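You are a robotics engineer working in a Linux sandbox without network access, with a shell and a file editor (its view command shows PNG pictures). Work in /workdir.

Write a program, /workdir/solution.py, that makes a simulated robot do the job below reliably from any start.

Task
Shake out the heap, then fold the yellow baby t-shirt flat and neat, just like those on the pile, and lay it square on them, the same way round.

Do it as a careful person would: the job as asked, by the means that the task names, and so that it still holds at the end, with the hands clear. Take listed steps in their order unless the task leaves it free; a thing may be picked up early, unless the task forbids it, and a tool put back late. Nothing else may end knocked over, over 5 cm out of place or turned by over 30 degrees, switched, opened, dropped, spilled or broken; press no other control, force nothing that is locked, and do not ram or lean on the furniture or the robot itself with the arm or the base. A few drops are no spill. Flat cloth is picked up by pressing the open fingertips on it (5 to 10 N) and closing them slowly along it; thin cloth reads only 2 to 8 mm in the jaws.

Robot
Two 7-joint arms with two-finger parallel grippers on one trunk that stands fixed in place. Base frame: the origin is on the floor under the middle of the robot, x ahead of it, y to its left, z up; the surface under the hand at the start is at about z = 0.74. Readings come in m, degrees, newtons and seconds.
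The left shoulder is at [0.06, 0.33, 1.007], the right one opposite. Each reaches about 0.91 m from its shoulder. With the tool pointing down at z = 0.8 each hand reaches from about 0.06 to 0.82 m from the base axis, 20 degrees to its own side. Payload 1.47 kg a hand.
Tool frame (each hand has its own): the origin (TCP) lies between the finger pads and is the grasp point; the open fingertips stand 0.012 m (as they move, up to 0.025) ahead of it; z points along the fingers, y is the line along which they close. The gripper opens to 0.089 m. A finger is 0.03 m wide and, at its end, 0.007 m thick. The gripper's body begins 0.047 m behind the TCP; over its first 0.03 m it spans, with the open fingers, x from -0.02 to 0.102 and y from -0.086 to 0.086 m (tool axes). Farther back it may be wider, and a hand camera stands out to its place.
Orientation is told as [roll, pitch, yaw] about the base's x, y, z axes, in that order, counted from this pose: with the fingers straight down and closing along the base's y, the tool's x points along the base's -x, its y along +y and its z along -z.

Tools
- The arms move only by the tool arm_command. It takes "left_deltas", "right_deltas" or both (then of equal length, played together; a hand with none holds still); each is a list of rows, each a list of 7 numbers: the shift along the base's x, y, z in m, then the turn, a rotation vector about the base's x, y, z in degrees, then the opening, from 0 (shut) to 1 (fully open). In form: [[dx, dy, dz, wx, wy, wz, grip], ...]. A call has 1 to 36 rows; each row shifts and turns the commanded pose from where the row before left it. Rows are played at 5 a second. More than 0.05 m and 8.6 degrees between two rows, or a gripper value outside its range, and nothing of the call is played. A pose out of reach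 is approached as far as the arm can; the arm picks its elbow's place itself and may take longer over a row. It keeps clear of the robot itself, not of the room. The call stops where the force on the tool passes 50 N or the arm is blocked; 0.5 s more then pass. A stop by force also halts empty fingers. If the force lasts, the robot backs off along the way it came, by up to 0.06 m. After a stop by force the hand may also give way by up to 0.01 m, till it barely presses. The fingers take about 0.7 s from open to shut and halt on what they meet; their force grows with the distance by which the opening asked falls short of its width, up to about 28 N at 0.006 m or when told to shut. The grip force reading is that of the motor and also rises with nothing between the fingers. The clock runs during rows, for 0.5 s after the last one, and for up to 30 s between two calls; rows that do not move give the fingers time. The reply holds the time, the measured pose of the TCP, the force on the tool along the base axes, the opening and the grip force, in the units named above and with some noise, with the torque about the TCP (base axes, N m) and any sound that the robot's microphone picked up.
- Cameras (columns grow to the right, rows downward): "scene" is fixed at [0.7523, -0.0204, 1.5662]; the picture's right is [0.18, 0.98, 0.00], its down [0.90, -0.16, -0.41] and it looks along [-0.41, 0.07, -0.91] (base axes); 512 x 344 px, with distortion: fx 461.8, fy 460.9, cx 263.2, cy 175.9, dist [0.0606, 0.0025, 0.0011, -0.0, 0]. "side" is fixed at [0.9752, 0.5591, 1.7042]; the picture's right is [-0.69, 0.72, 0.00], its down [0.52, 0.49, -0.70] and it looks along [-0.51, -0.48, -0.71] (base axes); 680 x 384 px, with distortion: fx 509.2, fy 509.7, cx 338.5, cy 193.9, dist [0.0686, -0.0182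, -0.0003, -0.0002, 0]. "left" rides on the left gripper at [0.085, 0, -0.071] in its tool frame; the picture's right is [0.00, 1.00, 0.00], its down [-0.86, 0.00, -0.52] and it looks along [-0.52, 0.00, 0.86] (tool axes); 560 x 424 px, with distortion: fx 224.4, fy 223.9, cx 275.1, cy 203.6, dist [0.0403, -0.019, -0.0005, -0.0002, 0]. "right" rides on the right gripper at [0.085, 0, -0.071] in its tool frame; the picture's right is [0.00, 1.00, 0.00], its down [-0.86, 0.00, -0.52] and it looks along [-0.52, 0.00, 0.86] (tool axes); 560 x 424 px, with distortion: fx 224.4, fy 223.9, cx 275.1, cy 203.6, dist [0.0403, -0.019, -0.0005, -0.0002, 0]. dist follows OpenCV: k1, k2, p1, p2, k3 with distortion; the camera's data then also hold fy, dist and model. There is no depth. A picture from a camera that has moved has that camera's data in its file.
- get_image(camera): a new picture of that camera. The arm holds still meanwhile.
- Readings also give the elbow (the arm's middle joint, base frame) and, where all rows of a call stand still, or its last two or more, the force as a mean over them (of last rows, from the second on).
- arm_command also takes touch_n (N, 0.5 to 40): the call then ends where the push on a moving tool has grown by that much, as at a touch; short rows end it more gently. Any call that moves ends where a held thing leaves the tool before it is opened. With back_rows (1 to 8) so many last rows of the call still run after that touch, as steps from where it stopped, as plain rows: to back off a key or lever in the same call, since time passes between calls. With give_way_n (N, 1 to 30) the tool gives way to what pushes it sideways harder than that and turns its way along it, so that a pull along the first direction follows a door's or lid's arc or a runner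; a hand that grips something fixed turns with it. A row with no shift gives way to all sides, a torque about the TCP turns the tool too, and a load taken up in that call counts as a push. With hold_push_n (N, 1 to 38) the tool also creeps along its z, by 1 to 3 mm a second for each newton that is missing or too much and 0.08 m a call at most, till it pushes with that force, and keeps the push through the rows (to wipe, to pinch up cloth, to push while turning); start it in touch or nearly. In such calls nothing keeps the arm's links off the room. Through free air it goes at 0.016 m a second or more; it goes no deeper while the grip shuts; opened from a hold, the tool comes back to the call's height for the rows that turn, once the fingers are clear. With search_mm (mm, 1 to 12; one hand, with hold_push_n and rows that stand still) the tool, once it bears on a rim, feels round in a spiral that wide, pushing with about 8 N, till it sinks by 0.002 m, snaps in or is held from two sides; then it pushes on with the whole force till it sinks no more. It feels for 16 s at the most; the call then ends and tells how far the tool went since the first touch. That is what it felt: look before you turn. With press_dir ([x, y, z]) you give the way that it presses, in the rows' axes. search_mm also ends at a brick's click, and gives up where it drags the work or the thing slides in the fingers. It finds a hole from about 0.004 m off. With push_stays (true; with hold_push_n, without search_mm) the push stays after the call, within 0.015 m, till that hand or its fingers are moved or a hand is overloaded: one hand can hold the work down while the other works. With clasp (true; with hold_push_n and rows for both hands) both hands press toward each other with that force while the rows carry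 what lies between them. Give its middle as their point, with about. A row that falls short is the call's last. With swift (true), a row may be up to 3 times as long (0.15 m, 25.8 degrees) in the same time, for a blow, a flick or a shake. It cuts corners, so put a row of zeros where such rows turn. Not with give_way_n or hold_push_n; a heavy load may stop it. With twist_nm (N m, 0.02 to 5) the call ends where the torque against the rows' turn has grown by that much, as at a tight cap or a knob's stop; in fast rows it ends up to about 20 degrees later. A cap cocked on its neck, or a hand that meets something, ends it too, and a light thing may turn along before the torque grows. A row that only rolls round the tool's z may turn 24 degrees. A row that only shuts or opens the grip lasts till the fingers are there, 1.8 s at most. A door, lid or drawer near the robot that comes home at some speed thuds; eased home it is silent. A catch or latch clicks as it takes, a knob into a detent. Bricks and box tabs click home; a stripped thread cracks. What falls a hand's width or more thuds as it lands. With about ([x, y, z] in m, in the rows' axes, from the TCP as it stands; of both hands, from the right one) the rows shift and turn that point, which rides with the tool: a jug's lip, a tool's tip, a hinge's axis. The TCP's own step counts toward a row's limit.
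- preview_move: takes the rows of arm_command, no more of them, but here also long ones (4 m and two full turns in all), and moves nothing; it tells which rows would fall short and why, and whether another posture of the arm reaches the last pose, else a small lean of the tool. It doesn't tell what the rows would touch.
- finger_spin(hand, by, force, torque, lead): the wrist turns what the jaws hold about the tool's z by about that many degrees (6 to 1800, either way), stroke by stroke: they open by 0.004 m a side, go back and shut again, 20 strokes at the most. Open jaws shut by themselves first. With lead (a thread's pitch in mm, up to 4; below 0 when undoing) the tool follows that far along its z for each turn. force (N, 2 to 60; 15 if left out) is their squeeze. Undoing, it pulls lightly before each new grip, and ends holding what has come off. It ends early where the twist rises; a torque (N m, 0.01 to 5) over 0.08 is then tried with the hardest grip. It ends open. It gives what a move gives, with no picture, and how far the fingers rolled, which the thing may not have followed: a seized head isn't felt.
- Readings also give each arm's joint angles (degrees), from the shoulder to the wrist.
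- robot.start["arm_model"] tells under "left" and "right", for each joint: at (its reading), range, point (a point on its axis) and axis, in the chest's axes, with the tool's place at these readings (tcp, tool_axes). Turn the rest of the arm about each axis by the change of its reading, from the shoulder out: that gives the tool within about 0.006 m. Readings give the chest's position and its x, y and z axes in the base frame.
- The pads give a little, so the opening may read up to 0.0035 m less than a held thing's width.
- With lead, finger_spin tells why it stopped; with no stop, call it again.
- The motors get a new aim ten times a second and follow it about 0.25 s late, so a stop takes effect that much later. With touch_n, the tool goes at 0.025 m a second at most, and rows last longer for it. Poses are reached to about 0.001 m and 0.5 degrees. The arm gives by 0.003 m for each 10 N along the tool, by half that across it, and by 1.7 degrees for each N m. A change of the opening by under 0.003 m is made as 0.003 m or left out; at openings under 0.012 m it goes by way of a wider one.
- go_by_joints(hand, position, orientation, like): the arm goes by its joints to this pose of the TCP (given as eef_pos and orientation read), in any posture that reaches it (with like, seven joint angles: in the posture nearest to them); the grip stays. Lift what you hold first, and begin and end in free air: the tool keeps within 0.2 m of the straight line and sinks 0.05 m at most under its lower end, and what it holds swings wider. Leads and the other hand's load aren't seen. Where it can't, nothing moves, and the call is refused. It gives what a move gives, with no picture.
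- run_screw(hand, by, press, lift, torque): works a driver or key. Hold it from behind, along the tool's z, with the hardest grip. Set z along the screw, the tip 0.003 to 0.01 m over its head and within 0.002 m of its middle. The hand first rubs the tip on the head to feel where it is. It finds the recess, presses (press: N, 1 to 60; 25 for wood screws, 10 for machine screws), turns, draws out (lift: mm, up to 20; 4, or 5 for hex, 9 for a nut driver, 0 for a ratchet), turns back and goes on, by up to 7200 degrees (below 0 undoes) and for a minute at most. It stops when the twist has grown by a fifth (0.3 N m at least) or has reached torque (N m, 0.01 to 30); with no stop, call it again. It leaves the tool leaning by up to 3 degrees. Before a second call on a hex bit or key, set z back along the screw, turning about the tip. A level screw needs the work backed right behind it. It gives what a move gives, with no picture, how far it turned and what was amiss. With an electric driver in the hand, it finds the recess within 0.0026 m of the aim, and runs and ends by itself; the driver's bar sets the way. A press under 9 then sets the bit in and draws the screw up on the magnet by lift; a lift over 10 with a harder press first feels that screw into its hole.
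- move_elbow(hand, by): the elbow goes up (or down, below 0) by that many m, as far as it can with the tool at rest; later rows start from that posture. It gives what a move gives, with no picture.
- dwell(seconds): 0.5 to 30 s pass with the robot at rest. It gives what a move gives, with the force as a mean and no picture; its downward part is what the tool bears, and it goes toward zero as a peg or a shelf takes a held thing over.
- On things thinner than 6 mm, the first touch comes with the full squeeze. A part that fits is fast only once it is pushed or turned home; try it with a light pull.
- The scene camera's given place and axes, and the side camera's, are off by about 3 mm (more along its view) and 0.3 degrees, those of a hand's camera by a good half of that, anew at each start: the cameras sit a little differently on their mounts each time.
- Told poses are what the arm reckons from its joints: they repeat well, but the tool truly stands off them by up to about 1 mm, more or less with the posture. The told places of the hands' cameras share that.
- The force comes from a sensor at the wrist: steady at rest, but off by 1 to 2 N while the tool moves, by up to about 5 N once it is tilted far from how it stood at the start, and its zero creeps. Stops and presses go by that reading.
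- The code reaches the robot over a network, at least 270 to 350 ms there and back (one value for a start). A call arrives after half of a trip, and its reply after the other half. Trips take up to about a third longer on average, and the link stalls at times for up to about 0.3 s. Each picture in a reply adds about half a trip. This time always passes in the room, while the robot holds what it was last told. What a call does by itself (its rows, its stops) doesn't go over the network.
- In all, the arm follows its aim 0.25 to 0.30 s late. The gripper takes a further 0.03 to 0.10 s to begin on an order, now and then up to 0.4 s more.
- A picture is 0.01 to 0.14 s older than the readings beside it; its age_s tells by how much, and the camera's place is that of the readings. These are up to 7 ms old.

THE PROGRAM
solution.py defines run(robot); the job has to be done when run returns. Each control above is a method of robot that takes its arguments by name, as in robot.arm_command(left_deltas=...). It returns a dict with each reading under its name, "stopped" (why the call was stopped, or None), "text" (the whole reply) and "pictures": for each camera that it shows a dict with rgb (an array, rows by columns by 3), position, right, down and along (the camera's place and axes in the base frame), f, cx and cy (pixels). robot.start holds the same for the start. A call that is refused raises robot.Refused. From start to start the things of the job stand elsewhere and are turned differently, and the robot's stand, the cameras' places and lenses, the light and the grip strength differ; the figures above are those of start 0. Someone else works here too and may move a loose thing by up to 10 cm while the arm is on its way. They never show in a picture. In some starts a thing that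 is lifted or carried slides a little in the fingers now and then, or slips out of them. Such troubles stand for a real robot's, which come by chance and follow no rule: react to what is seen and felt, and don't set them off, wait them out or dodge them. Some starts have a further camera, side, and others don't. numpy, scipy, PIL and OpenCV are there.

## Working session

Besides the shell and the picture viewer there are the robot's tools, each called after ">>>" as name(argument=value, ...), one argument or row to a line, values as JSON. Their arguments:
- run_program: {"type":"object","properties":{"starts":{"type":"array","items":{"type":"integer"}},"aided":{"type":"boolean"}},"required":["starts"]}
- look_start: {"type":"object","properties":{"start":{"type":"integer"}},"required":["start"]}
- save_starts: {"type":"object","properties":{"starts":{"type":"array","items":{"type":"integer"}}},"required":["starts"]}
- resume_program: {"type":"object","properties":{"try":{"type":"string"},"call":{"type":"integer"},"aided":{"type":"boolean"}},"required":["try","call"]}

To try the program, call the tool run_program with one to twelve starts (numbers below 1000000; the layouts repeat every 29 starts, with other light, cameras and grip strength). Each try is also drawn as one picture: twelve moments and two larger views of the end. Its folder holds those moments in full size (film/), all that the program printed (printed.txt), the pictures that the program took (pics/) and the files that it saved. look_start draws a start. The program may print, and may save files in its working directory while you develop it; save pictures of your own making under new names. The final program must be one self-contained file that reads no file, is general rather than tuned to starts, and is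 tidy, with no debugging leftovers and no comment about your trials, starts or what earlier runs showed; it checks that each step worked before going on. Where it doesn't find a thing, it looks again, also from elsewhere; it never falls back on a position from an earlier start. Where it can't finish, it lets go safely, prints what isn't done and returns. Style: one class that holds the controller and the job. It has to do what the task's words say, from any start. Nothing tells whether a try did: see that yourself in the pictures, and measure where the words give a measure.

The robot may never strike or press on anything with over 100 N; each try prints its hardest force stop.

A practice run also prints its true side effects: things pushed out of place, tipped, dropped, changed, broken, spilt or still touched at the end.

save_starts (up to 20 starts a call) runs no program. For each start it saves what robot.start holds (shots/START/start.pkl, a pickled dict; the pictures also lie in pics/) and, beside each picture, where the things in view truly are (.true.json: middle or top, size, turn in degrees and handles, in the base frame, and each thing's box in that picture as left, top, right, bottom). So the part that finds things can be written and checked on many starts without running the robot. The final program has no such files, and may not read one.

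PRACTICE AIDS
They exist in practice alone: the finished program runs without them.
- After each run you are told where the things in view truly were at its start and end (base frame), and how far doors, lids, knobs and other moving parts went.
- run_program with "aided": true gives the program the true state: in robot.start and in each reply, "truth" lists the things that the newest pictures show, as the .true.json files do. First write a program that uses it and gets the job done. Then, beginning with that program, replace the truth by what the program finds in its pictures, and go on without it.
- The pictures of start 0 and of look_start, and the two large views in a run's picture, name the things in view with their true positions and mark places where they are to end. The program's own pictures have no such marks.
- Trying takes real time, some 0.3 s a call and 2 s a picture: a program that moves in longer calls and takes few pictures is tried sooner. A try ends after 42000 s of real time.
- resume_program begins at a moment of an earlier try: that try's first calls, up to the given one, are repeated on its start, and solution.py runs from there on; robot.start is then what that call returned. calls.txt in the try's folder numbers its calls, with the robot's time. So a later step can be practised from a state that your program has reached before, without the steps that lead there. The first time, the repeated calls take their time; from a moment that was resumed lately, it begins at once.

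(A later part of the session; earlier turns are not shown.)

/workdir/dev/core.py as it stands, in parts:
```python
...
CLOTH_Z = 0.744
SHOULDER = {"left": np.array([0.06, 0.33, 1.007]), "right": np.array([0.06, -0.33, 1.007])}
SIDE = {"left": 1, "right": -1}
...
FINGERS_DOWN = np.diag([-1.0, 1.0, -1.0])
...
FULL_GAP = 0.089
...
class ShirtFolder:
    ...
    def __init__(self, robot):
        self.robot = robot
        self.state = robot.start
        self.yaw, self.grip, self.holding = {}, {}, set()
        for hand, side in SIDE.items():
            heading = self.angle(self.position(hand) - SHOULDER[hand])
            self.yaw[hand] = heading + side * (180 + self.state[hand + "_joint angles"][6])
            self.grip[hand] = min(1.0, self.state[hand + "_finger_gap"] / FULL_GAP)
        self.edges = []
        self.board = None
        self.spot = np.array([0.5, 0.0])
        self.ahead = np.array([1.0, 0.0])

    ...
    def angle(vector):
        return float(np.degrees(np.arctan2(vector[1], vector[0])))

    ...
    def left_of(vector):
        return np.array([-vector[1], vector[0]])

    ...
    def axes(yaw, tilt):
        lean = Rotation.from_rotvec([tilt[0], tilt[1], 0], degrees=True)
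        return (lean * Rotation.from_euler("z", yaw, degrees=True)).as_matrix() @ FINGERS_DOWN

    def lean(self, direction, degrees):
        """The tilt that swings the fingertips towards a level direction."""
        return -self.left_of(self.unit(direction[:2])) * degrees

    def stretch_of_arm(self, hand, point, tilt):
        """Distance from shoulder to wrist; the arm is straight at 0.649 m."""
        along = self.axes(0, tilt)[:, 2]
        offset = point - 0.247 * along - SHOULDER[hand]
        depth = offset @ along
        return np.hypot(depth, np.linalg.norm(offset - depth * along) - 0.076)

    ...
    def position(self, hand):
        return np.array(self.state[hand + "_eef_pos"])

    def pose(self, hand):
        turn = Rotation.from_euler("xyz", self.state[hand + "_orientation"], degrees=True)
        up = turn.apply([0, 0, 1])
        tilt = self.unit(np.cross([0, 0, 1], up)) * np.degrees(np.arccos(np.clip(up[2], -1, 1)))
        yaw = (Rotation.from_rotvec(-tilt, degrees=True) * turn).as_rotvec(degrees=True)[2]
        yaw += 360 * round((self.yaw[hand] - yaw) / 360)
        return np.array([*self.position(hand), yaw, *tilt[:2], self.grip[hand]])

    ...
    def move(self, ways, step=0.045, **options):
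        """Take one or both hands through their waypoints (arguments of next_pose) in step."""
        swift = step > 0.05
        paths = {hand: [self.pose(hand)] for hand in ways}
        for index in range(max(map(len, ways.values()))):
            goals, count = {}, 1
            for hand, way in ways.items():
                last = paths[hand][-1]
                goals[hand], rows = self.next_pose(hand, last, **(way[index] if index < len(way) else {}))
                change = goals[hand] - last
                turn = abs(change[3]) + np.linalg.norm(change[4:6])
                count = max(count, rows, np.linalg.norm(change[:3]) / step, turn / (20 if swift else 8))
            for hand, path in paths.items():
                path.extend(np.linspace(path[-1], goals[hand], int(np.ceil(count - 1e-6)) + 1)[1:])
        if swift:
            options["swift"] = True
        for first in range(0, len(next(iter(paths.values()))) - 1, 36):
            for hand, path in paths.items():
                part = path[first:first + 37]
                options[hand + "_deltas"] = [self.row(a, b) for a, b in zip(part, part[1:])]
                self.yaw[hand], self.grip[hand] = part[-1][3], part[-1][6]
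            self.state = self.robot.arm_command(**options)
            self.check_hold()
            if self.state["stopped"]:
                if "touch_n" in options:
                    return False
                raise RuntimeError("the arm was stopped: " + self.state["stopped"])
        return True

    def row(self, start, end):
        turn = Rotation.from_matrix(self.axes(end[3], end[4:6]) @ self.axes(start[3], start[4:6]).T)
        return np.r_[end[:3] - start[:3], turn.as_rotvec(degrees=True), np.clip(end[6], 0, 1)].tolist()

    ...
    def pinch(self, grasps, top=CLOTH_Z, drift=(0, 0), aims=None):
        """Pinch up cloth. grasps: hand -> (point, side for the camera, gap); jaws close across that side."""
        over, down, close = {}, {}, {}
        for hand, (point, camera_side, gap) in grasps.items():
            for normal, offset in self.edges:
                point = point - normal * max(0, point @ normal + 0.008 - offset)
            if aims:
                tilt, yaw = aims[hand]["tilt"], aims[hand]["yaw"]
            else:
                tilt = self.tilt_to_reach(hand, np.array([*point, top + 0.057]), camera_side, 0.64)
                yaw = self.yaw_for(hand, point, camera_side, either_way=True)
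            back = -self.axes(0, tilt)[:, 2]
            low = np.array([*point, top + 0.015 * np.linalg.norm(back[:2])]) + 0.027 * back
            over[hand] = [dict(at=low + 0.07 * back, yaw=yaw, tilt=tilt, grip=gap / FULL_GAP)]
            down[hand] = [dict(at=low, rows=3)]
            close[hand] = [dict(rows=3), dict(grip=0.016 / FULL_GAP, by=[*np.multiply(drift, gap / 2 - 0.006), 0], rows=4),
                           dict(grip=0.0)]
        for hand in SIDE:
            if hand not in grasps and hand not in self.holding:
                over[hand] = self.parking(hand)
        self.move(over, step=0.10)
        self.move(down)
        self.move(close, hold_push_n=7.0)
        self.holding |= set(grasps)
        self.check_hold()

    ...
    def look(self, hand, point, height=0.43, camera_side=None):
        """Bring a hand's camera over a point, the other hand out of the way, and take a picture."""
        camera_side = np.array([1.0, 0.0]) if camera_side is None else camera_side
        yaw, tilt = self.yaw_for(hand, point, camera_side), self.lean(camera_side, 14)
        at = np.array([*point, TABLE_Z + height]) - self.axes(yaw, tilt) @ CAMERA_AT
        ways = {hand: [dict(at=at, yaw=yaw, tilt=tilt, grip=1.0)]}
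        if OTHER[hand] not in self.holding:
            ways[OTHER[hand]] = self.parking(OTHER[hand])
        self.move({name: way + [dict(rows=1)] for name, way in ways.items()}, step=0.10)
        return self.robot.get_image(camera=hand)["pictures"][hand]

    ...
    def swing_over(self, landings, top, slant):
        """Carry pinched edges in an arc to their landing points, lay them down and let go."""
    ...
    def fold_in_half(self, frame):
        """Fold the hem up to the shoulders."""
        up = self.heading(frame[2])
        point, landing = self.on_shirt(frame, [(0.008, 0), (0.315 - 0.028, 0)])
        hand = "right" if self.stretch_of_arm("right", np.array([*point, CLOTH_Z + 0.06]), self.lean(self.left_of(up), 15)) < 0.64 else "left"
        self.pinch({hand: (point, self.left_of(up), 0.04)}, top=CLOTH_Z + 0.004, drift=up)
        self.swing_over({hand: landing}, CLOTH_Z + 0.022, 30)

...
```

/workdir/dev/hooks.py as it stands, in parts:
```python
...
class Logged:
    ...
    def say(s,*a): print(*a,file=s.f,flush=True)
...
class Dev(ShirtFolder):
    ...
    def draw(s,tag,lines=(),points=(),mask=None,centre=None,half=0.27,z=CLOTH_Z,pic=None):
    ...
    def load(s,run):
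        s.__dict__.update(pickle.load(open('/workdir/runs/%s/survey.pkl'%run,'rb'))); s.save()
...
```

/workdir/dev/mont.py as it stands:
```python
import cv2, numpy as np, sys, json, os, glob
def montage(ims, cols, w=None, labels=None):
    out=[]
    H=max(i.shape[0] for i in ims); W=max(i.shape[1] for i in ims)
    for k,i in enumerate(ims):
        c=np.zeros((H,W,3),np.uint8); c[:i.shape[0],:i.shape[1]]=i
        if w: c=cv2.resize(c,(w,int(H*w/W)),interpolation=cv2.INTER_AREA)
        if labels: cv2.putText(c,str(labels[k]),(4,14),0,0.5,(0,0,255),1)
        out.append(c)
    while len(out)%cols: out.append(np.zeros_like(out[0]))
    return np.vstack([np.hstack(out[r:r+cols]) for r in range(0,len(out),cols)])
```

```bash
cd /workdir; cat dev/hooks.py dev/exp.py dev/mk.sh dev/lg.sh dev/show.py dev/panto.py dev/fake.py dev/t3.py; cat runs/013_start9/log.txt | cut -c1-400 | tail -40
```

```text
# ======================= development hooks =======================
import time, pickle, traceback, os, json
class Logged:
    def __init__(s, robot):
        s._r=robot; s.start=robot.start; s.Refused=robot.Refused; s.t0=time.time(); s.n=0; s.f=open('log.txt','a'); s.truth=robot.start.get('truth'); s.job=None
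    def say(s,*a): print(*a,file=s.f,flush=True)
    def __getattr__(s,name):
        def call(**kw):
            r=getattr(s._r,name)(**kw); s.n+=1
            if r.get('truth'): s.truth=r['truth']
            who='/'.join(f.name for f in traceback.extract_stack()[-5:-1] if f.name not in('move','move_both','run','<module>','call'))
            if name=='get_image':
                y=[t for t in (r.get('truth') or []) if t['name'].startswith('yellow')]
                s.say('[%d] pic'%s.n,kw['camera'],*([{k:y[0].get(k) for k in('own_corners','neck','lies_open','top_z')}] if y else []))
            elif 'time' in r:
                s.say('[%d] %s w%.0f t%.1f'%(s.n,who,time.time()-s.t0,r['time']),
                  *['%s %s %s F%s g%.4f'%(h[0].upper(),np.round(r[h+'_eef_pos'],3).tolist(),np.round(r[h+'_orientation']).astype(int).tolist(),r[h+'_wrist_force'],r[h+'_finger_gap']) for h in SIDE])
                for l in r['text'].split('\n'):
                    if not any(l.startswith(k) for k in('time','left_','right_','chest','left joints','right joints')) and 'as much as was asked' not in l: s.say('    !',l)
            return r
        return call
class Dev(ShirtFolder):
    def __init__(s,robot):
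        robot=Logged(robot)
        if 'time' not in robot.start: robot.start=robot.dwell(seconds=0.5)
        super().__init__(robot); s.say=robot.say; s.last=None
    def look(s,*a,**k):
        s.last=super().look(*a,**k); return s.last
    def snap(s,cam='side'):
        if cam in s.robot._r.start.get('pictures',{}) or True:
            try: return s.robot.get_image(camera=cam)['pictures'][cam]
            except Exception as e: s.say('no picture',e)
    def draw(s,tag,lines=(),points=(),mask=None,centre=None,half=0.27,z=CLOTH_Z,pic=None):
        res=0.001; c=s.spot if centre is None else centre; pic=pic or s.last
        n=int(2*half/res); g=np.stack(np.mgrid[:n,:n],-1)*-res+c+half
        u,v=s.pixels(pic,np.dstack([g,np.full((n,n),z)]))
        im=cv2.remap(np.ascontiguousarray(pic['rgb'][:,:,::-1]),u.astype(np.float32),v.astype(np.float32),cv2.INTER_CUBIC)
        px=lambda p:np.round((c+half-np.asarray(p))/res)[...,::-1].astype(np.int32)
        if mask is not None:
            for q in px(GRID[mask&~ndimage.binary_erosion(mask)]): cv2.circle(im,tuple(map(int,q)),0,(0,200,0))
        for l in lines: cv2.polylines(im,[px(l)],False,(255,0,0),1)
        for nrm,off in s.edges: cv2.polylines(im,[px([nrm*off+s.left_of(nrm)*k for k in(-2,2)])],False,(255,255,0),1)
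        if s.board is not None: cv2.polylines(im,[px(s.board)],True,(255,255,0),1)
        for q in points: cv2.circle(im,tuple(map(int,px(q))),4,(0,0,255),1)
        cv2.putText(im,tag,(4,n-8),0,0.5,(0,0,0),1)
        cv2.imwrite('v%03d_%s.jpg'%(s.robot.n,tag.split()[0]),im)
    def outline(s,frame):
        h=np.array([HEM,ARMPIT,CUFF_LOW,CUFF_TOP,SEAM_TOP,COLLAR,NAPE]); return s.on_shirt(frame,np.vstack([h,h[::-1]*[1,-1],h[:1]]))
    def read_shirt(s,shirt,view):
        r=super().read_shirt(shirt,view)
        t='read h%.1f n%.1f s%.1f %.1f up%d'%(r['hem']*1e3,r['neck']*1e3,r['sleeves'][1]*1e3,r['sleeves'][-1]*1e3,r['print_up'])
        s.say('   ',t,r['frame'].round(3)); s.draw(t,[s.outline(r['frame'])],mask=shirt); return r
    def pinch(s,grasps,*a,**k):
        s.say('    pinch',{h:[np.round(x,3).tolist() for x in g] for h,g in grasps.items()})
        s.draw('pinch',[[g[0]+s.left_of(g[1])*g[2]*k/2 for k in(-1,1)] for g in grasps.values()],[g[0] for g in grasps.values()])
        return super().pinch(grasps,*a,**k)
    def let_go(s,reason):
        s.say('    LETGO',reason); return super().let_go(reason)
    def survey(s):
        super().survey()
        t=[t for t in (s.robot._r.start.get('truth') or []) if t['name'].startswith('folded')]
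        s.say('    survey pile',s.pile.round(3),s.pile_size.round(3),'true',[(x['centre'],x['yaw']+90) for x in t if x['centre'][2]>.77],'spot',s.spot.round(3),'edges',[(round(s.angle(n)),round(o,3)) for n,o in s.edges])
        s.save()
    def save(s):
        pickle.dump({k:getattr(s,k) for k in('edges','board','spot','ahead','pile','pile_size')},open('survey.pkl','wb'))
    def load(s,run):
        s.__dict__.update(pickle.load(open('/workdir/runs/%s/survey.pkl'%run,'rb'))); s.save()
    def show(s,tag,p=None,h=0.33,z=0.752,half=0.2):
        p=s.spot if p is None else p
        pic=s.look(s.nearer_hand(p),p,h); s.draw(tag,centre=p,half=half,z=z); return pic
    def shot(s,tag,cam):
        p=s.snap(cam)
        if p is not None: cv2.imwrite('v%03d_%s_%s.jpg'%(s.robot.n,tag,cam),p['rgb'][:,:,::-1])
    def oblique(s,tag,p,z=0.76,side=None):
        hand=s.nearer_hand(p); d=s.unit(p-SHOULDER[hand][:2]) if side is None else side
        tilt=s.lean(d,75); yaw=s.yaw_for(hand,p,d)
        tilt=s.lean(-d,25); yaw=s.yaw_for(hand,p,d)
        at=np.array([*(p+0.17*d),z+0.135])-s.axes(yaw,tilt)@CAMERA_AT
        at[2]=max(at[2],z+0.075)
        s.move({hand:[dict(at=at,yaw=yaw,tilt=tilt,grip=1.0),{}]},step=0.1); s.shot(tag,hand)
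        s.move({hand:[dict(by=[0,0,0.08])]})
class Dev2(Dev):
    def move_both(s,w,**k):
        r=super().move_both(w,**k)
        if k.get('step',1)<=0.03: s.shot('carry','left'); s.shot('carry','right')
        return r
def ext(j,pts,tag):
    lo,hi=np.percentile(pts,[0.3,99.7],axis=0)
    j.say('   ',tag,'u',lo[0].round(3),hi[0].round(3),'widths',[(round(u,2),*np.round([pts[abs(pts[:,0]-u)<.004,1].min(),pts[abs(pts[:,0]-u)<.004,1].max()],3).tolist()) for u in np.linspace(lo[0]+.02,hi[0]-.04,4).tolist()])
def back(j,seen):
    f=seen['frame']; c=j.on_shirt(f,MIDDLE)
    for side in (-1,1): j.fold_side(seen,side)
    pts=j.measure_packet(f,0.008,c); j.draw('side',centre=c,half=0.2,z=0.748); ext(j,pts,'strip')
    j.fold_in_half(f); c=j.on_shirt(f,(0.245,0))
    pts=j.measure_packet(f,0.012,c); j.draw('half',centre=c,half=0.14,z=0.752); ext(j,pts,'packet')
    u=np.percentile(pts[:,0],1.5)-0.002; v=np.percentile(pts[pts[:,0]<u+0.04,1],[1,99])
    j.carry_to_pile(j.on_shirt(f,(u,v.mean())),j.heading(f[2]),v[1]-v[0]-0.03)
    j.show('end',j.pile[:2],z=0.803,half=0.14); j.oblique('obl',j.pile[:2],0.8,np.array([0,1.]))
def run(robot):
    j=Dev2(robot); n=int(os.getcwd().split('start')[-1].split('_')[0].split('/')[0])
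    try:
        if j.state['time']>1:
            j.load('009_start%d'%n); seen=j.read_shirt(*j.find_shirt())
        else:
            j.flap=[0,0.08][n%2]
            j.survey(); seen=j.lay_flat(7)
        back(j,seen)
    except Exception as e:
        j.say(traceback.format_exc()); print('ERR',e)
cd /workdir; cat dev/core.py dev/hooks.py dev/${1:-exp}.py > solution.py; python3 -m py_compile solution.py && date
grep -h 'pinch/pinch w.*g0.00\|pic.*top_z\|!\|widths\|Error\|LETGO' "$@" | sed 's/own_corners.*lies/lies/; s/out of reach, approached as far as the arm can//' | cut -c1-200
import sys; sys.path.insert(0,'/workdir/dev')
from mont import *
# show.py run cols width pattern...
run=sys.argv[1]; cols=int(sys.argv[2]); w=int(sys.argv[3])
fs=[]
for r in run.split(','):
  for d in sorted(glob.glob(f'/workdir/runs/{r}')):
    for pat in sys.argv[4:] or ['pics/*']:
        fs+=[f for f in sorted(glob.glob(f'{d}/{pat}')) if f[-4:] in('.png','.jpg') and '/000_' not in f]
cv2.imwrite('/workdir/viz/a.jpg',montage([cv2.imread(f) for f in fs],cols,w or None,[f.split('/')[3].split('start')[-1]+' '+os.path.basename(f)[:-4] for f in fs]),[1,88])
print(len(fs))
def run(robot):
    j=Dev(robot)
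    try:
        j.survey()
        up=j.heading(j.angle(j.ahead)-90)
        lifting,turning,laying=j.plan_carry(j.spot,up,0.12)
        j.say('stretch',np.round(j.stretches[:12],3))
        for h in SIDE: lifting[0][h]['tips'][2]=0.88; lifting[1][h]['tips'][2]=0.89
        j.move({h:j.parking(h) for h in SIDE},step=0.1)
        for p in lifting+turning+laying:
            j.move_both([p]); j.say('   err',*[np.round(j.fingertips(h)-p[h]['tips'],3) for h in SIDE],j.state['left_joint angles'])
            if p is lifting[0] or p is laying[1] or p is laying[-1]: j.shot('p','side'); j.shot('p','scene')
        j.release(SIDE,0.03,-0.03*j.heading(j.pile[2]))
    except Exception as e:
        j.say(traceback.format_exc()); print('ERR',e)
# dry run of the motion code against a fake robot, to catch slips of the pen
import sys,pickle,numpy as np,os
os.makedirs('/tmp/fake_start1',exist_ok=True); os.chdir('/tmp/fake_start1')
sys.path.insert(0,'/workdir/dev')
from core import *
class Fake:
    class Refused(Exception): pass
    def __init__(s):
        s.start=pickle.load(open('/workdir/shots/1/start.pkl','rb')); s.st={k:v for k,v in s.start.items() if k!='pictures'}; s.st['stopped']=None; s.worst=0
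    def arm_command(s,**k):
        lim=(0.15,25.8) if k.get('swift') else (0.05,8.6)
        for h in SIDE:
            for r in k.get(h+'_deltas',[]):
                assert np.linalg.norm(r[:3])<=lim[0] and np.linalg.norm(r[3:6])<=lim[1],r
                s.st[h+'_eef_pos']=np.add(s.st[h+'_eef_pos'],r[:3])
                s.st[h+'_orientation']=(Rotation.from_rotvec(r[3:6],degrees=True)*Rotation.from_euler('xyz',s.st[h+'_orientation'],degrees=True)).as_euler('xyz',degrees=True)
                s.st[h+'_finger_gap']=max(0.004,r[6]*FULL_GAP)
        if s.verbose: print(*['%s %s %s'%(h[0],np.round(s.st[h+'_eef_pos'],3),np.round(s.st[h+'_orientation'])) for h in SIDE if h+'_deltas' in k],len(k.get('left_deltas',k.get('right_deltas'))))
        return dict(s.st)
    verbose=True
def job(run):
    j=ShirtFolder(Fake()); j.__dict__.update(pickle.load(open('/workdir/runs/%s/survey.pkl'%run,'rb'))); j.choose_spot(); return j
from fake import *
j=job('009_start10')
j.carry_to_pile(j.spot,np.array([0,-1.]),0.12); print(np.round(j.stretches,3))
fr=np.array([*(j.spot+[0,0.16]),-90]); j.fold_in_half(fr); j.spread_by_hem(np.array([.65,0,180]))
[7] pinch_side/pinch/pinch w13 t217.4 L [0.416, 0.146, 0.841] [0, 0, -96] F[-0.1, -0.8, 0.7] g0.0356 R [0.344, -0.063, 0.841] [0, 0, 84] F[0.6, 0.0, 0.1] g0.0448
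[8] pinch_side/pinch/pinch w18 t219.0 L [0.414, 0.147, 0.771] [0, 0, -96] F[-0.2, -0.5, 0.8] g0.0356 R [0.345, -0.063, 0.771] [0, 0, 84] F[0.1, 0.0, 0.8] g0.0448
[9] pinch_side/pinch/pinch w86 t226.2 L [0.428, 0.145, 0.767] [0, 0, -96] F[-0.9, -1.3, 7.3] g0.0024 R [0.362, -0.063, 0.769] [0, 0, 84] F[-0.6, 1.0, 6.4] g0.0064
[10] back/fold_side/swing_over w114 t229.3 L [0.494, 0.14, 0.77] [-45, 0, -95] F[-0.4, -0.4, 0.1] g0.0024 R [0.525, -0.085, 0.77] [45, -1, 84] F[-0.1, -0.3, 0.6] g0.0056
[11] fold_side/swing_over/release w131 t231.9 L [0.514, 0.137, 0.851] [-45, 0, -96] F[-0.7, -0.7, 0.3] g0.0244 R [0.544, -0.088, 0.85] [45, -1, 84] F[0.4, 0.0, 0.5] g0.0248
    pinch {'left': [[0.656, 0.123], [0.097, 0.995], 0.036], 'right': [[0.704, -0.103], [-0.097, -0.995], 0.045]}
[12] pinch_side/pinch/pinch w133 t233.6 L [0.656, 0.123, 0.84] [0, 0, -95] F[-0.8, -0.6, 0.6] g0.0360 R [0.704, -0.102, 0.841] [0, 0, 84] F[-0.3, -0.2, -0.1] g0.0448
[13] pinch_side/pinch/pinch w139 t235.8 L [0.655, 0.123, 0.771] [0, 0, -95] F[-0.4, -0.4, 0.4] g0.0360 R [0.704, -0.103, 0.771] [0, 0, 84] F[-0.1, -0.1, 0.0] g0.0448
[14] pinch_side/pinch/pinch w201 t243.1 L [0.645, 0.123, 0.766] [0, 0, -95] F[-0.4, -1.1, 7.0] g0.0040 R [0.69, -0.101, 0.767] [0, 0, 84] F[0.3, 0.0, 6.8] g0.0028
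[15] back/fold_side/swing_over w238 t247.6 L [0.574, 0.134, 0.769] [45, -1, -96] F[-0.6, -0.5, 0.7] g0.0040 R [0.5, -0.084, 0.768] [-45, 0, 84] F[0.4, 0.1, 2.6] g0.0028
[16] fold_side/swing_over/release w257 t250.1 L [0.553, 0.135, 0.849] [45, -1, -96] F[-0.4, -0.5, 0.2] g0.0248 R [0.48, -0.082, 0.847] [-44, 0, 84] F[0.2, 0.2, -0.1] g0.0248
[17] measure_packet/look/look w261 t254.2 L [0.38, 0.459, 1.02] [0, 0, -135] F[-0.5, -0.4, 0.5] g0.0248 R [0.456, -0.012, 1.011] [0, 14, -180] F[0.1, -0.1, 0.1] g0.0888
[18] pic right {'own_corners': [[0.484, 0.154, 0.751], [0.58, 0.146, 0.755], [0.495, -0.098, 0.761], [0.521, -0.087, 0.757]], 'neck': [0.502, -0.175, 0.742], 'lies_open': 0.57, 'top_z': 0.772}
    strip u -0.002 0.333 widths [(0.02, -0.08, 0.077), (0.11, -0.083, 0.082), (0.2, -0.081, 0.083), (0.29, -0.08, 0.082)]
    pinch {'right': [[0.537, 0.147], [0.995, -0.097], 0.04]}
[19] fold_in_half/pinch/pinch w264 t257.1 L [0.38, 0.46, 1.02] [0, 0, -135] F[-0.4, -0.3, 0.3] g0.0248 R [0.511, 0.095, 0.898] [0, 4, 176] F[0.1, 0.1, 0.3] g0.0400
    ! right hand out of reach, approached as far as the arm can: row 3 (row 3: joint 1 at its end (1 is at the shoulder); short by 0.079 m and 5.0 degrees)
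[20] fold_in_half/pinch/pinch w265 t258.2 L [0.38, 0.46, 1.02] [0, 0, -135] F[0.0, -0.3, 0.5] g0.0248 R [0.512, 0.097, 0.888] [-1, 4, 176] F[0.3, -0.1, -0.2] g0.0400
    ! right hand out of reach, approached as far as the arm can: row 1 (row 1: joint 1 at its end (1 is at the shoulder); short by 0.024 m and 0.0 degrees)
[21] fold_in_half/pinch/pinch w268 t260.9 L [0.38, 0.459, 1.02] [0, 0, -135] F[-0.3, -0.3, 0.3] g0.0248 R [0.513, 0.084, 0.866] [-1, 4, 176] F[0.3, -0.1, 0.3] g0.0000
Traceback (most recent call last):
  File "solution.py", line 830, in run
    back(j,seen)
    ~~~~^^^^^^^^
  File "solution.py", line 817, in back
    j.fold_in_half(f); c=j.on_shirt(f,(0.245,0))
    ~~~~~~~~~~~~~~^^^
  File "solution.py", line 662, in fold_in_half
    self.pinch({hand: (point, self.left_of(up), 0.04)}, top=CLOTH_Z + 0.004, drift=up)
    ~~~~~~~~~~^^^^^^^^^^^^^^^^^^^^^^^^^^^^^^^^^^^^^^^^^^^^^^^^^^^^^^^^^^^^^^^^^^^^^^^^
  File "solution.py", line 779, in pinch
    return super().pinch(grasps,*a,**k)
           ~~~~~~~~~~~~~^^^^^^^^^^^^^^^
  File "solution.py", line 219, in pinch
    self.check_hold()
    ~~~~~~~~~~~~~~~^^
  File "solution.py", line 186, in check_hold
    raise RuntimeError(f"the {hand} hand holds no cloth")
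RuntimeError: the right hand holds no cloth
```

View /workdir/start0/pics/000_scene.png

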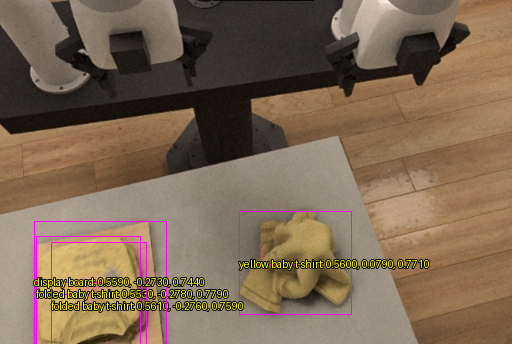

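```bash
cd /workdir; python3 -c "
import pickle,numpy as np
s=pickle.load(open('shots/9/start.pkl','rb'))
print(s.keys())
for h in ('left','right'):
    m=s['arm_model'][h]
    print(h, m.keys() if hasattr(m,'keys') else m)
    for k,v in m.items():
        if k=='joints':
            for j in v: print('  ',j)
        else: print('  ',k,v)
for n in range(0,12):
    s=pickle.load(open('shots/%d/start.pkl'%n,'rb')); print(n,s['left_joint angles'],s['right_joint angles'],s['chest position'],np.round(s['chest axes'][0],3))
"; cat runs/013_start9/calls.txt | tail -8 | cut -c1-300; ls runs/013_start9 runs/011_start22
```

```text
dict_keys(['stopped', 'text', 'time', 'left_eef_pos', 'left_orientation', 'left_wrist_force', 'left_ft_torque', 'left_finger_gap', 'left_finger_force', 'left_joint angles', 'left_elbow', 'right_eef_pos', 'right_orientation', 'right_wrist_force', 'right_ft_torque', 'right_finger_gap', 'right_finger_force', 'right_joint angles', 'right_elbow', 'chest position', 'chest axes', 'pictures', 'arm_model'])
left dict_keys(['at', 'range', 'point', 'axis', 'slides', 'tcp', 'tool_axes'])
   at [70.92, -29.99, -42.43, 126.94, -20.26, 77.01, -142.69]
   range [[-175.0, 175.0], [-116.0, 118.0], [-175.0, 175.0], [-3.0, 181.0], [-175.0, 175.0], [-95.0, 178.0], [-175.0, 175.0]]
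   point [[0.06, 0.33, 0.0], [0.06, 0.33, 0.0], [0.0121, 0.4684, 0.2538], [0.0566, 0.4483, 0.2731], [0.3513, 0.2574, 0.2667], [0.3513, 0.2574, 0.2667], [0.4117, 0.2114, 0.1696]]
   axis [[0.0, 0.0, -1.0], [0.9451, 0.3268, 0.0], [0.1634, -0.4725, -0.8661], [0.5065, 0.7935, -0.3373], [-0.7748, 0.5905, 0.2256], [0.6062, 0.7953, 0.0001], [0.0007, -0.0006, 1.0]]
   slides [False, False, False, False, False, False, False]
   tcp [0.4116, 0.2115, 0.0198]
   tool_axes [[-1.0, 0.0001, 0.0007], [0.0001, 1.0, 0.0006], [-0.0007, 0.0006, -1.0]]
right dict_keys(['at', 'range', 'point', 'axis', 'slides', 'tcp', 'tool_axes'])
   at [66.64, -12.55, -37.35, 122.12, -8.18, 68.14, -146.94]
   range [[-175.0, 175.0], [-116.0, 118.0], [-175.0, 175.0], [-3.0, 181.0], [-175.0, 175.0], [-95.0, 178.0], [-175.0, 175.0]]
   point [[0.06, -0.33, 0.0], [0.06, -0.33, 0.0], [0.0348, -0.3885, 0.286], [0.0801, -0.3637, 0.2951], [0.3766, -0.1842, 0.2386], [0.3766, -0.1842, 0.2386], [0.4403, -0.1428, 0.1416]]
   axis [[0.0, 0.0, 1.0], [-0.9181, 0.3965, 0.0], [-0.0862, -0.1995, 0.9761], [-0.495, 0.8589, 0.1319], [0.7781, 0.5056, -0.3727], [-0.5449, 0.8385, -0.0001], [-0.0002, -0.0003, -1.0]]
   slides [False, False, False, False, False, False, False]
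   tcp [0.4403, -0.1428, -0.0082]
   tool_axes [[-1.0, 0.0007, 0.0002], [0.0007, 1.0, -0.0003], [-0.0002, -0.0003, -1.0]]
0 [93.7, -40.3, -52.7, 118.2, -31.0, 89.2, -130.9] [48.1, -16.1, -10.1, 113.6, -2.9, 82.3, -141.1] [-0.0001, 0.0001, 1.007] [ 1. -0.  0.]
1 [73.4, -25.8, -57.2, 127.3, -23.1, 69.0, -152.2] [26.6, -4.8, 3.6, 113.1, 0.3, 71.7, -149.9] [0.0001, -0.0, 1.0068] [ 1. -0.  0.]
2 [72.1, -26.5, -40.6, 116.0, -17.0, 84.9, -143.7] [65.6, -18.6, -35.8, 115.5, -11.0, 80.1, -146.7] [-0.0, 0.0001, 1.0069] [ 1. -0.  0.]
3 [84.8, -45.4, -61.5, 127.0, -39.3, 81.2, -140.4] [66.3, -20.0, -38.2, 125.0, -13.0, 71.3, -146.0] [0.0001, 0.0001, 1.007] [1. 0. 0.]
4 [70.7, -30.2, -44.3, 117.3, -20.7, 85.7, -147.8] [33.4, -5.7, -4.4, 120.3, -0.5, 65.4, -150.7] [-0.0002, 0.0001, 1.0067] [1. 0. 0.]
5 [40.1, -10.2, -12.7, 120.3, -2.4, 69.6, -151.6] [81.8, -29.6, -47.3, 118.0, -21.5, 83.6, -139.1] [0.0001, 0.0002, 1.0069] [1. 0. 0.]
6 [73.3, -22.3, -42.0, 117.8, -14.9, 79.5, -143.9] [93.1, -31.0, -74.0, 111.0, -30.3, 80.0, -152.6] [0.0001, -0.0, 1.007] [ 1. -0.  0.]
7 [73.3, -21.5, -42.6, 119.7, -14.7, 76.9, -143.8] [115.7, -47.6, -82.7, 100.4, -47.1, 88.3, -141.7] [-0.0001, -0.0002, 1.007] [ 1. -0.  0.]
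8 [70.4, -31.7, -42.2, 127.3, -21.0, 78.1, -142.6] [91.0, -38.7, -51.3, 118.2, -29.3, 88.7, -132.4] [-0.0, -0.0001, 1.007] [1. 0. 0.]
9 [70.9, -30.0, -42.4, 126.9, -20.3, 77.0, -142.7] [66.6, -12.6, -37.4, 122.1, -8.2, 68.1, -146.9] [0.0001, -0.0001, 1.007] [ 1. -0.  0.]
10 [59.6, -29.5, -33.1, 122.9, -15.8, 82.8, -147.9] [66.6, -17.8, -38.9, 126.1, -11.9, 68.3, -146.3] [0.0, 0.0, 1.0072] [1. 0. 0.]
11 [-67.0, -18.9, 42.8, 120.1, 13.2, 74.3, 150.6] [18.8, 20.6, 21.9, 80.8, -7.6, 80.1, -139.2] [-0.0, 0.0, 1.007] [ 1. -0.  0.]
91 243.1 s arm_command
92 247.6 s arm_command
93 250.1 s arm_command
94 254.2 s arm_command
95 254.5 s get_image
96 257.1 s arm_command
97 258.2 s arm_command
98 260.9 s arm_command
runs/011_start22:
calls.txt
film
film.png
log.txt
pics
printed.txt
solution.py
survey.pkl
v006_pinch.jpg
v006_read.jpg
v010_held_left.jpg
v011_held_right.jpg
v015_pinch.jpg
v015_side.jpg
v019_held_left.jpg
v020_held_right.jpg
v024_pinch.jpg
v024_side.jpg
v028_held_left.jpg
v032_half.jpg
v034_obl_left.jpg
v035_pinch.jpg
v043_end.jpg
v045_obl_right.jpg

runs/013_start9:
calls.txt
film
film.png
log.txt
pics
printed.txt
solution.py
survey.pkl
v006_pinch.jpg
v006_read.jpg
v011_pinch.jpg
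v018_pinch.jpg
v018_side.jpg
```

```bash
cd /workdir; python3 - <<'E'
import re
s=open('dev/core.py').read()
s=s.replace('''        self.yaw, self.grip, self.holding = {}, {}, set()
        for hand, side in SIDE.items():
            heading = self.angle(self.position(hand) - SHOULDER[hand])
            self.yaw[hand] = heading + side * (180 + self.state[hand + "_joint angles"][6])
            self.grip[hand] = min(1.0, self.state[hand + "_finger_gap"] / FULL_GAP)
''','''        self.yaw = {hand: self.rough_yaw(hand) for hand in SIDE}
        self.grip = {hand: min(1.0, self.state[hand + "_finger_gap"] / FULL_GAP) for hand in SIDE}
        self.goal, self.holding = {}, set()
''')
s=s.replace('''    def pose(self, hand):
''','''    def rough_yaw(self, hand):
        """The yaw with its full turns, as the last joint tells it."""
        heading = self.angle(self.position(hand) - SHOULDER[hand])
        return heading + SIDE[hand] * (180 + self.state[hand + "_joint angles"][6])

    def pose(self, hand):
''')
s=s.replace('''                self.yaw[hand], self.grip[hand] = part[-1][3], part[-1][6]
''','''                self.goal[hand], self.yaw[hand], self.grip[hand] = part[-1], part[-1][3], part[-1][6]
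''')
s=s.replace('''    def row(self, start, end):
''','''    def shortfall(self, hand):
        return np.linalg.norm(self.position(hand) - self.goal[hand][:3])

    def change_posture(self, hand, pose):
        """Go to a pose by the joints, with the upper arm forwards, where no joint is near its end."""
        heading = self.angle(pose[:3] - SHOULDER[hand])
        like = [-SIDE[hand] * heading - 30, 25, 25, 100, 0, 80, np.clip(SIDE[hand] * (pose[3] - heading) - 180, -170, 170)]
        turn = Rotation.from_matrix(self.axes(pose[3], pose[4:6]) @ FINGERS_DOWN)
        try:
            self.state = self.robot.go_by_joints(hand=hand, position=pose[:3].tolist(), like=[float(a) for a in like],
                                                 orientation=turn.as_euler("xyz", degrees=True).tolist())
        except self.robot.Refused:
            return
        self.yaw[hand] = self.rough_yaw(hand)

    def travel(self, ways):
        """Move through free air; an empty hand that falls short tries another posture of its arm."""
        self.move(ways, step=0.10)
        for hand in ways:
            if hand not in self.holding and self.shortfall(hand) > 0.015:
                self.change_posture(hand, self.goal[hand])

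    def row(self, start, end):
''')
s=s.replace('''        self.move(over, step=0.10)
        self.move(down)
''','''        self.travel(over)
        self.move(down)
        if max(map(self.shortfall, grasps)) > 0.015:
            raise RuntimeError("the cloth is out of reach")
''')
s=s.replace('''        self.move({name: way + [dict(rows=1)] for name, way in ways.items()}, step=0.10)
''','''        self.travel({name: way + [dict(rows=1)] for name, way in ways.items()})
''')
s=s.replace('''        hand = "right" if self.stretch_of_arm("right", np.array([*point, CLOTH_Z + 0.06]), self.lean(self.left_of(up), 15)) < 0.64 else "left"
        self.pinch({hand: (point, self.left_of(up), 0.04)}, top=CLOTH_Z + 0.004, drift=up)
        self.swing_over({hand: landing}, CLOTH_Z + 0.022, 30)''','''        self.pinch({"left": (point, self.left_of(up), 0.04)}, top=CLOTH_Z + 0.004, drift=up)
        self.swing_over({"left": landing}, CLOTH_Z + 0.022, 30)''')
open('dev/core.py','w').write(s)
h=open('dev/hooks.py').read()
h=h.replace("""'%s %s %s F%s g%.4f'%(h[0].upper(),np.round(r[h+'_eef_pos'],3).tolist(),np.round(r[h+'_orientation']).astype(int).tolist(),r[h+'_wrist_force'],r[h+'_finger_gap'])""","""'%s %s %s F%s g%.4f j%s'%(h[0].upper(),np.round(r[h+'_eef_pos'],3).tolist(),np.round(r[h+'_orientation']).astype(int).tolist(),r[h+'_wrist_force'],r[h+'_finger_gap'],[round(r[h+'_joint angles'][i]) for i in(0,1,6)])""")
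h=h.replace("""s.say('    pinch',{h:[np.round(x,3).tolist() for x in g] for h,g in grasps.items()})
        s.draw('pinch',[[g[0]+s.left_of(g[1])*g[2]*k/2 for k in(-1,1)] for g in grasps.values()],[g[0] for g in grasps.values()])""","""s.say('    pinch',{h:[np.round(x,3).tolist() for x in g if x is not None] for h,g in grasps.items()})
        s.draw('pinch',[[g[0]+s.left_of(g[1])*g[2]*k/2 for k in(-1,1)] for g in grasps.values() if g[1] is not None],[g[0] for g in grasps.values()])""")
open('dev/hooks.py','w').write(h)
E
sh dev/mk.sh; cd dev; python3 t3.py | tail -3
```

```text
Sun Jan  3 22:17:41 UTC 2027
l [0.455 0.177 1.21 ] [  0.   0. -65.] r [ 0.611 -0.165  1.21 ] [ -8.  -0. 115.] 9
l [0.594 0.241 0.776] [-30.   0. -65.] r [ 0.737 -0.094  0.779] [ -0.   8. 115.] 18
l [0.607 0.247 0.856] [-30.   0. -65.] r [ 0.75  -0.088  0.859] [ -0.   8. 115.] 6
```

>>> resume_program(
  try="009_start9",
  call=77,
  aided=true,
)

```text
start 9: the program ran to its end; ended at 299 s after 40 calls; force stops 0; side effects: none; picture: runs/014_start9/film.png
truly, at the start (base frame, m): yellow baby t-shirt middle [0.559, 0.063, 0.762], its own corners (two of the hem, then the upper outer ends) [[0.536, 0.014, 0.742], [0.501, 0.072, 0.742], [0.527, 0.109, 0.741], [0.632, -0.01, 0.741]], the middle of its top edge [0.55, 0.092, 0.77], 28% lying open; folded baby t-shirt middle [0.553, -0.352, 0.779], turned -57.0 degrees; folded baby t-shirt middle [0.557, -0.341, 0.759], turned -59.0 degrees; display board middle [0.555, -0.345, 0.744], turned -58.0 degrees
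truly, at the end (base frame, m): yellow baby t-shirt middle [0.614, -0.281, 0.783], its own corners (two of the hem, then the upper outer ends) [[0.501, -0.283, 0.789], [0.546, -0.305, 0.804], [0.599, -0.31, 0.79], [0.518, -0.232, 0.744]], the middle of its top edge [0.647, -0.287, 0.756], 26% lying open; folded baby t-shirt middle [0.553, -0.352, 0.779], turned -57.0 degrees; folded baby t-shirt middle [0.557, -0.341, 0.759], turned -59.0 degrees; display board middle [0.555, -0.345, 0.744], turned -58.0 degrees
```

```bash
cd /workdir; sed -n '18,100p' runs/014_start9/log.txt | cut -c1-260; python3 dev/show.py 014_start9 4 420 'v0[2-9]*'
```

```text
[15] back/fold_side/swing_over w195 t244.7 L [0.574, 0.133, 0.768] [45, 0, -95] F[-0.6, -0.5, 0.8] g0.0032 j[74, 49, 151] R [0.5, -0.083, 0.77] [-45, -1, 85] F[0.1, 0.2, 2.8] g0.0040 j[99, 48, 150]
[16] fold_side/swing_over/release w224 t247.7 L [0.553, 0.134, 0.848] [45, 0, -95] F[-0.1, -0.5, 0.3] g0.0252 j[86, 31, 142] R [0.479, -0.082, 0.848] [-45, 0, 85] F[0.4, -0.2, 0.0] g0.0252 j[119, 38, 141]
[17] look/look/travel w229 t252.6 L [0.381, 0.459, 1.019] [0, 0, -135] F[-0.2, -0.5, 0.3] g0.0252 j[126, 29, 11] R [0.457, -0.011, 1.01] [0, 14, 180] F[0.3, -0.1, 0.0] g0.0888 j[151, 5, 44]
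[18] pic right {'own_corners': [[0.485, 0.155, 0.751], [0.581, 0.147, 0.755], [0.496, -0.096, 0.77], [0.508, -0.083, 0.761]], 'neck': [0.503, -0.176, 0.742], 'lies_open': 0.57, 'top_z': 0.776}
    strip u -0.001 0.333 widths [(0.02, -0.08, 0.077), (0.11, -0.081, 0.083), (0.2, -0.078, 0.083), (0.29, -0.079, 0.082)]
    pinch {'left': [[0.537, 0.147], [0.995, -0.098], 0.04]}
[19] pinch/pinch/travel w234 t255.3 L [0.537, 0.146, 0.845] [0, 0, 174] F[-0.4, -0.9, 0.4] g0.0396 j[154, -25, 33] R [0.379, -0.441, 1.02] [0, 0, 135] F[0.4, 0.0, -0.4] g0.0888 j[129, 31, 13]
[20] fold_in_half/pinch/pinch w237 t256.8 L [0.537, 0.148, 0.775] [0, 0, 174] F[-0.4, -0.4, 0.3] g0.0396 j[158, -34, 40] R [0.379, -0.441, 1.02] [0, 0, 135] F[0.0, 0.1, 0.1] g0.0888 j[129, 31, 13]
[21] fold_in_half/pinch/pinch w292 t264.1 L [0.536, 0.134, 0.767] [0, 0, 174] F[-1.8, -0.1, 8.0] g0.0044 j[160, -36, 42] R [0.379, -0.441, 1.02] [0, 0, 135] F[0.3, 0.0, 0.3] g0.0888 j[129, 31, 13]
[22] back/fold_in_half/swing_over w324 t267.8 L [0.517, -0.036, 0.879] [-12, 0, 174] F[0.0, -0.6, 0.2] g0.0040 j[176, -70, 70] R [0.38, -0.441, 1.02] [0, 0, 135] F[0.1, -0.2, 0.1] g0.0888 j[129, 31, 13]
    ! left hand out of reach, approached as far as the arm can: row 10 (row 10: joint 1 at its end (1 is at the shoulder); short by 0.018 m and 1.0 degrees)
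[23] fold_in_half/swing_over/release w335 t269.7 L [0.517, -0.036, 0.88] [-12, 0, 174] F[-0.5, 0.0, 0.3] g0.0248 j[176, -70, 70] R [0.38, -0.441, 1.02] [0, 0, 135] F[0.1, -0.1, 0.1] g0.0888 j[129, 31, 13]
    ! left hand out of reach, approached as far as the arm can: row 3 (row 3: joint 1 at its end (1 is at the shoulder); short by 0.013 m and 0.0 degrees)
[24] look/look/travel w339 t272.1 L [0.379, 0.459, 1.02] [0, 0, -135] F[-0.7, -0.6, 0.4] g0.0248 j[80, -84, 82] R [0.447, -0.088, 1.011] [0, 14, 180] F[0.1, 0.3, -0.1] g0.0888 j[146, 28, 16]
[25] pic right {'own_corners': [[0.534, 0.001, 0.782], [0.539, 0.034, 0.756], [0.496, -0.095, 0.77], [0.509, -0.082, 0.761]], 'neck': [0.503, -0.176, 0.742], 'lies_open': 0.37, 'top_z': 0.807}
    packet u 0.119 0.335 widths [(0.14, -0.087, 0.089), (0.19, -0.079, 0.084), (0.24, -0.08, 0.083), (0.29, -0.077, 0.082)]
    pinch {'left': [[0.457, 0.024], 0.055], 'right': [[0.594, 0.011], 0.055]}
[26] pinch/pinch/travel w342 t275.0 L [0.408, 0.029, 0.843] [0, 30, 174] F[-0.5, -0.3, 0.7] g0.0548 j[141, -71, 101] R [0.615, 0.008, 0.849] [0, -12, 175] F[0.1, -0.3, -0.3] g0.0552 j[48, 61, 20]
[27] carry_to_pile/pinch/pinch w348 t276.6 L [0.444, 0.026, 0.783] [0, 30, 175] F[-0.2, -0.4, 0.4] g0.0548 j[144, -74, 101] R [0.599, 0.011, 0.782] [0, -12, 175] F[0.0, 0.1, 0.1] g0.0556 j[53, 62, 17]
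[28] carry_to_pile/pinch/pinch w381 t279.9 L [0.45, 0.013, 0.772] [0, 30, 175] F[-1.4, 0.5, 5.8] g0.0072 j[148, -75, 102] R [0.596, 0.001, 0.771] [0, -12, 175] F[0.3, 0.6, 6.7] g0.0064 j[54, 61, 15]
[29] carry_to_pile w442 t285.0 L [0.557, -0.187, 0.998] [0, 30, 122] F[0.5, -2.7, 0.1] g0.0064 j[176, -65, 20] R [0.644, -0.332, 0.998] [0, -13, 122] F[-1.1, 2.4, 0.1] g0.0060 j[31, 42, 35]
    ! left hand out of reach, approached as far as the arm can: row 21 (row 21: joint 1 at its end (1 is at the shoulder); short by 0.017 m and 1.0 degrees)
[30] pic left {'own_corners': [[0.589, -0.269, 1.009], [0.631, -0.269, 1.002], [0.583, -0.294, 0.837], [0.532, -0.234, 0.823]], 'neck': [0.613, -0.269, 0.771], 'lies_open': 0.13, 'top_z': 1.016}
[31] pic right {'own_corners': [[0.589, -0.269, 1.009], [0.631, -0.269, 1.001], [0.585, -0.29, 0.837], [0.534, -0.228, 0.822]], 'neck': [0.62, -0.265, 0.771], 'lies_open': 0.13, 'top_z': 1.016}
[32] carry_to_pile w471 t287.1 L [0.557, -0.187, 0.998] [0, 30, 122] F[2.7, -5.9, -0.5] g0.0064 j[176, -65, 20] R [0.649, -0.34, 0.991] [0, -12, 122] F[-3.0, 5.2, 0.5] g0.0060 j[30, 43, 35]
    ! left hand out of reach, approached as far as the arm can: row 1 (row 1: joint 1 at its end (1 is at the shoulder); short by 0.015 m and 0.0 degrees)
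[33] pic left {'own_corners': [[0.596, -0.268, 1.006], [0.635, -0.276, 0.996], [0.587, -0.305, 0.83], [0.535, -0.233, 0.822]], 'neck': [0.612, -0.266, 0.767], 'lies_open': 0.13, 'top_z': 1.01}
[34] pic right {'own_corners': [[0.596, -0.268, 1.006], [0.635, -0.276, 0.996], [0.586, -0.303, 0.83], [0.535, -0.233, 0.822]], 'neck': [0.612, -0.265, 0.767], 'lies_open': 0.13, 'top_z': 1.01}
[35] back/carry_to_pile/release w517 t291.0 L [0.558, -0.189, 0.997] [0, 31, 122] F[-0.4, -0.6, 0.6] g0.0296 j[176, -65, 20] R [0.636, -0.351, 1.001] [0, -12, 122] F[0.2, 0.0, 0.4] g0.0300 j[32, 40, 34]
    ! left hand out of reach, approached as far as the arm can: row 3 (row 3: joint 1 at its end (1 is at the shoulder); short by 0.018 m and 0.0 degrees)
[36] look/look/travel w520 t294.3 L [0.381, 0.46, 1.021] [0, 0, -135] F[-0.2, -0.7, 0.2] g0.0296 j[68, -69, 72] R [0.486, -0.35, 0.98] [0, 14, 180] F[0.3, -0.2, 0.3] g0.0884 j[120, 31, -28]
[37] pic right {'own_corners': [[0.501, -0.283, 0.789], [0.546, -0.305, 0.804], [0.599, -0.31, 0.79], [0.518, -0.232, 0.744]], 'neck': [0.647, -0.287, 0.756], 'lies_open': 0.26, 'top_z': 0.837}
[38] back/oblique w523 t297.1 L [0.381, 0.46, 1.021] [0, 0, -135] F[-0.1, -0.6, 0.3] g0.0296 j[68, -69, 72] R [0.551, -0.286, 0.906] [0, -25, -90] F[0.2, -0.1, 0.0] g0.0884 j[71, 24, -78]
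[39] pic right {'own_corners': [[0.501, -0.283, 0.789], [0.546, -0.305, 0.804], [0.599, -0.31, 0.79], [0.518, -0.232, 0.744]], 'neck': [0.647, -0.287, 0.756], 'lies_open': 0.26, 'top_z': 0.837}
[40] back/oblique w526 t298.8 L [0.381, 0.46, 1.021] [0, 0, -135] F[-0.5, -0.2, 0.2] g0.0296 j[68, -68, 72] R [0.551, -0.286, 0.986] [0, -25, -90] F[0.4, 0.4, 0.4] g0.0884 j[76, 18, -78]
8
```

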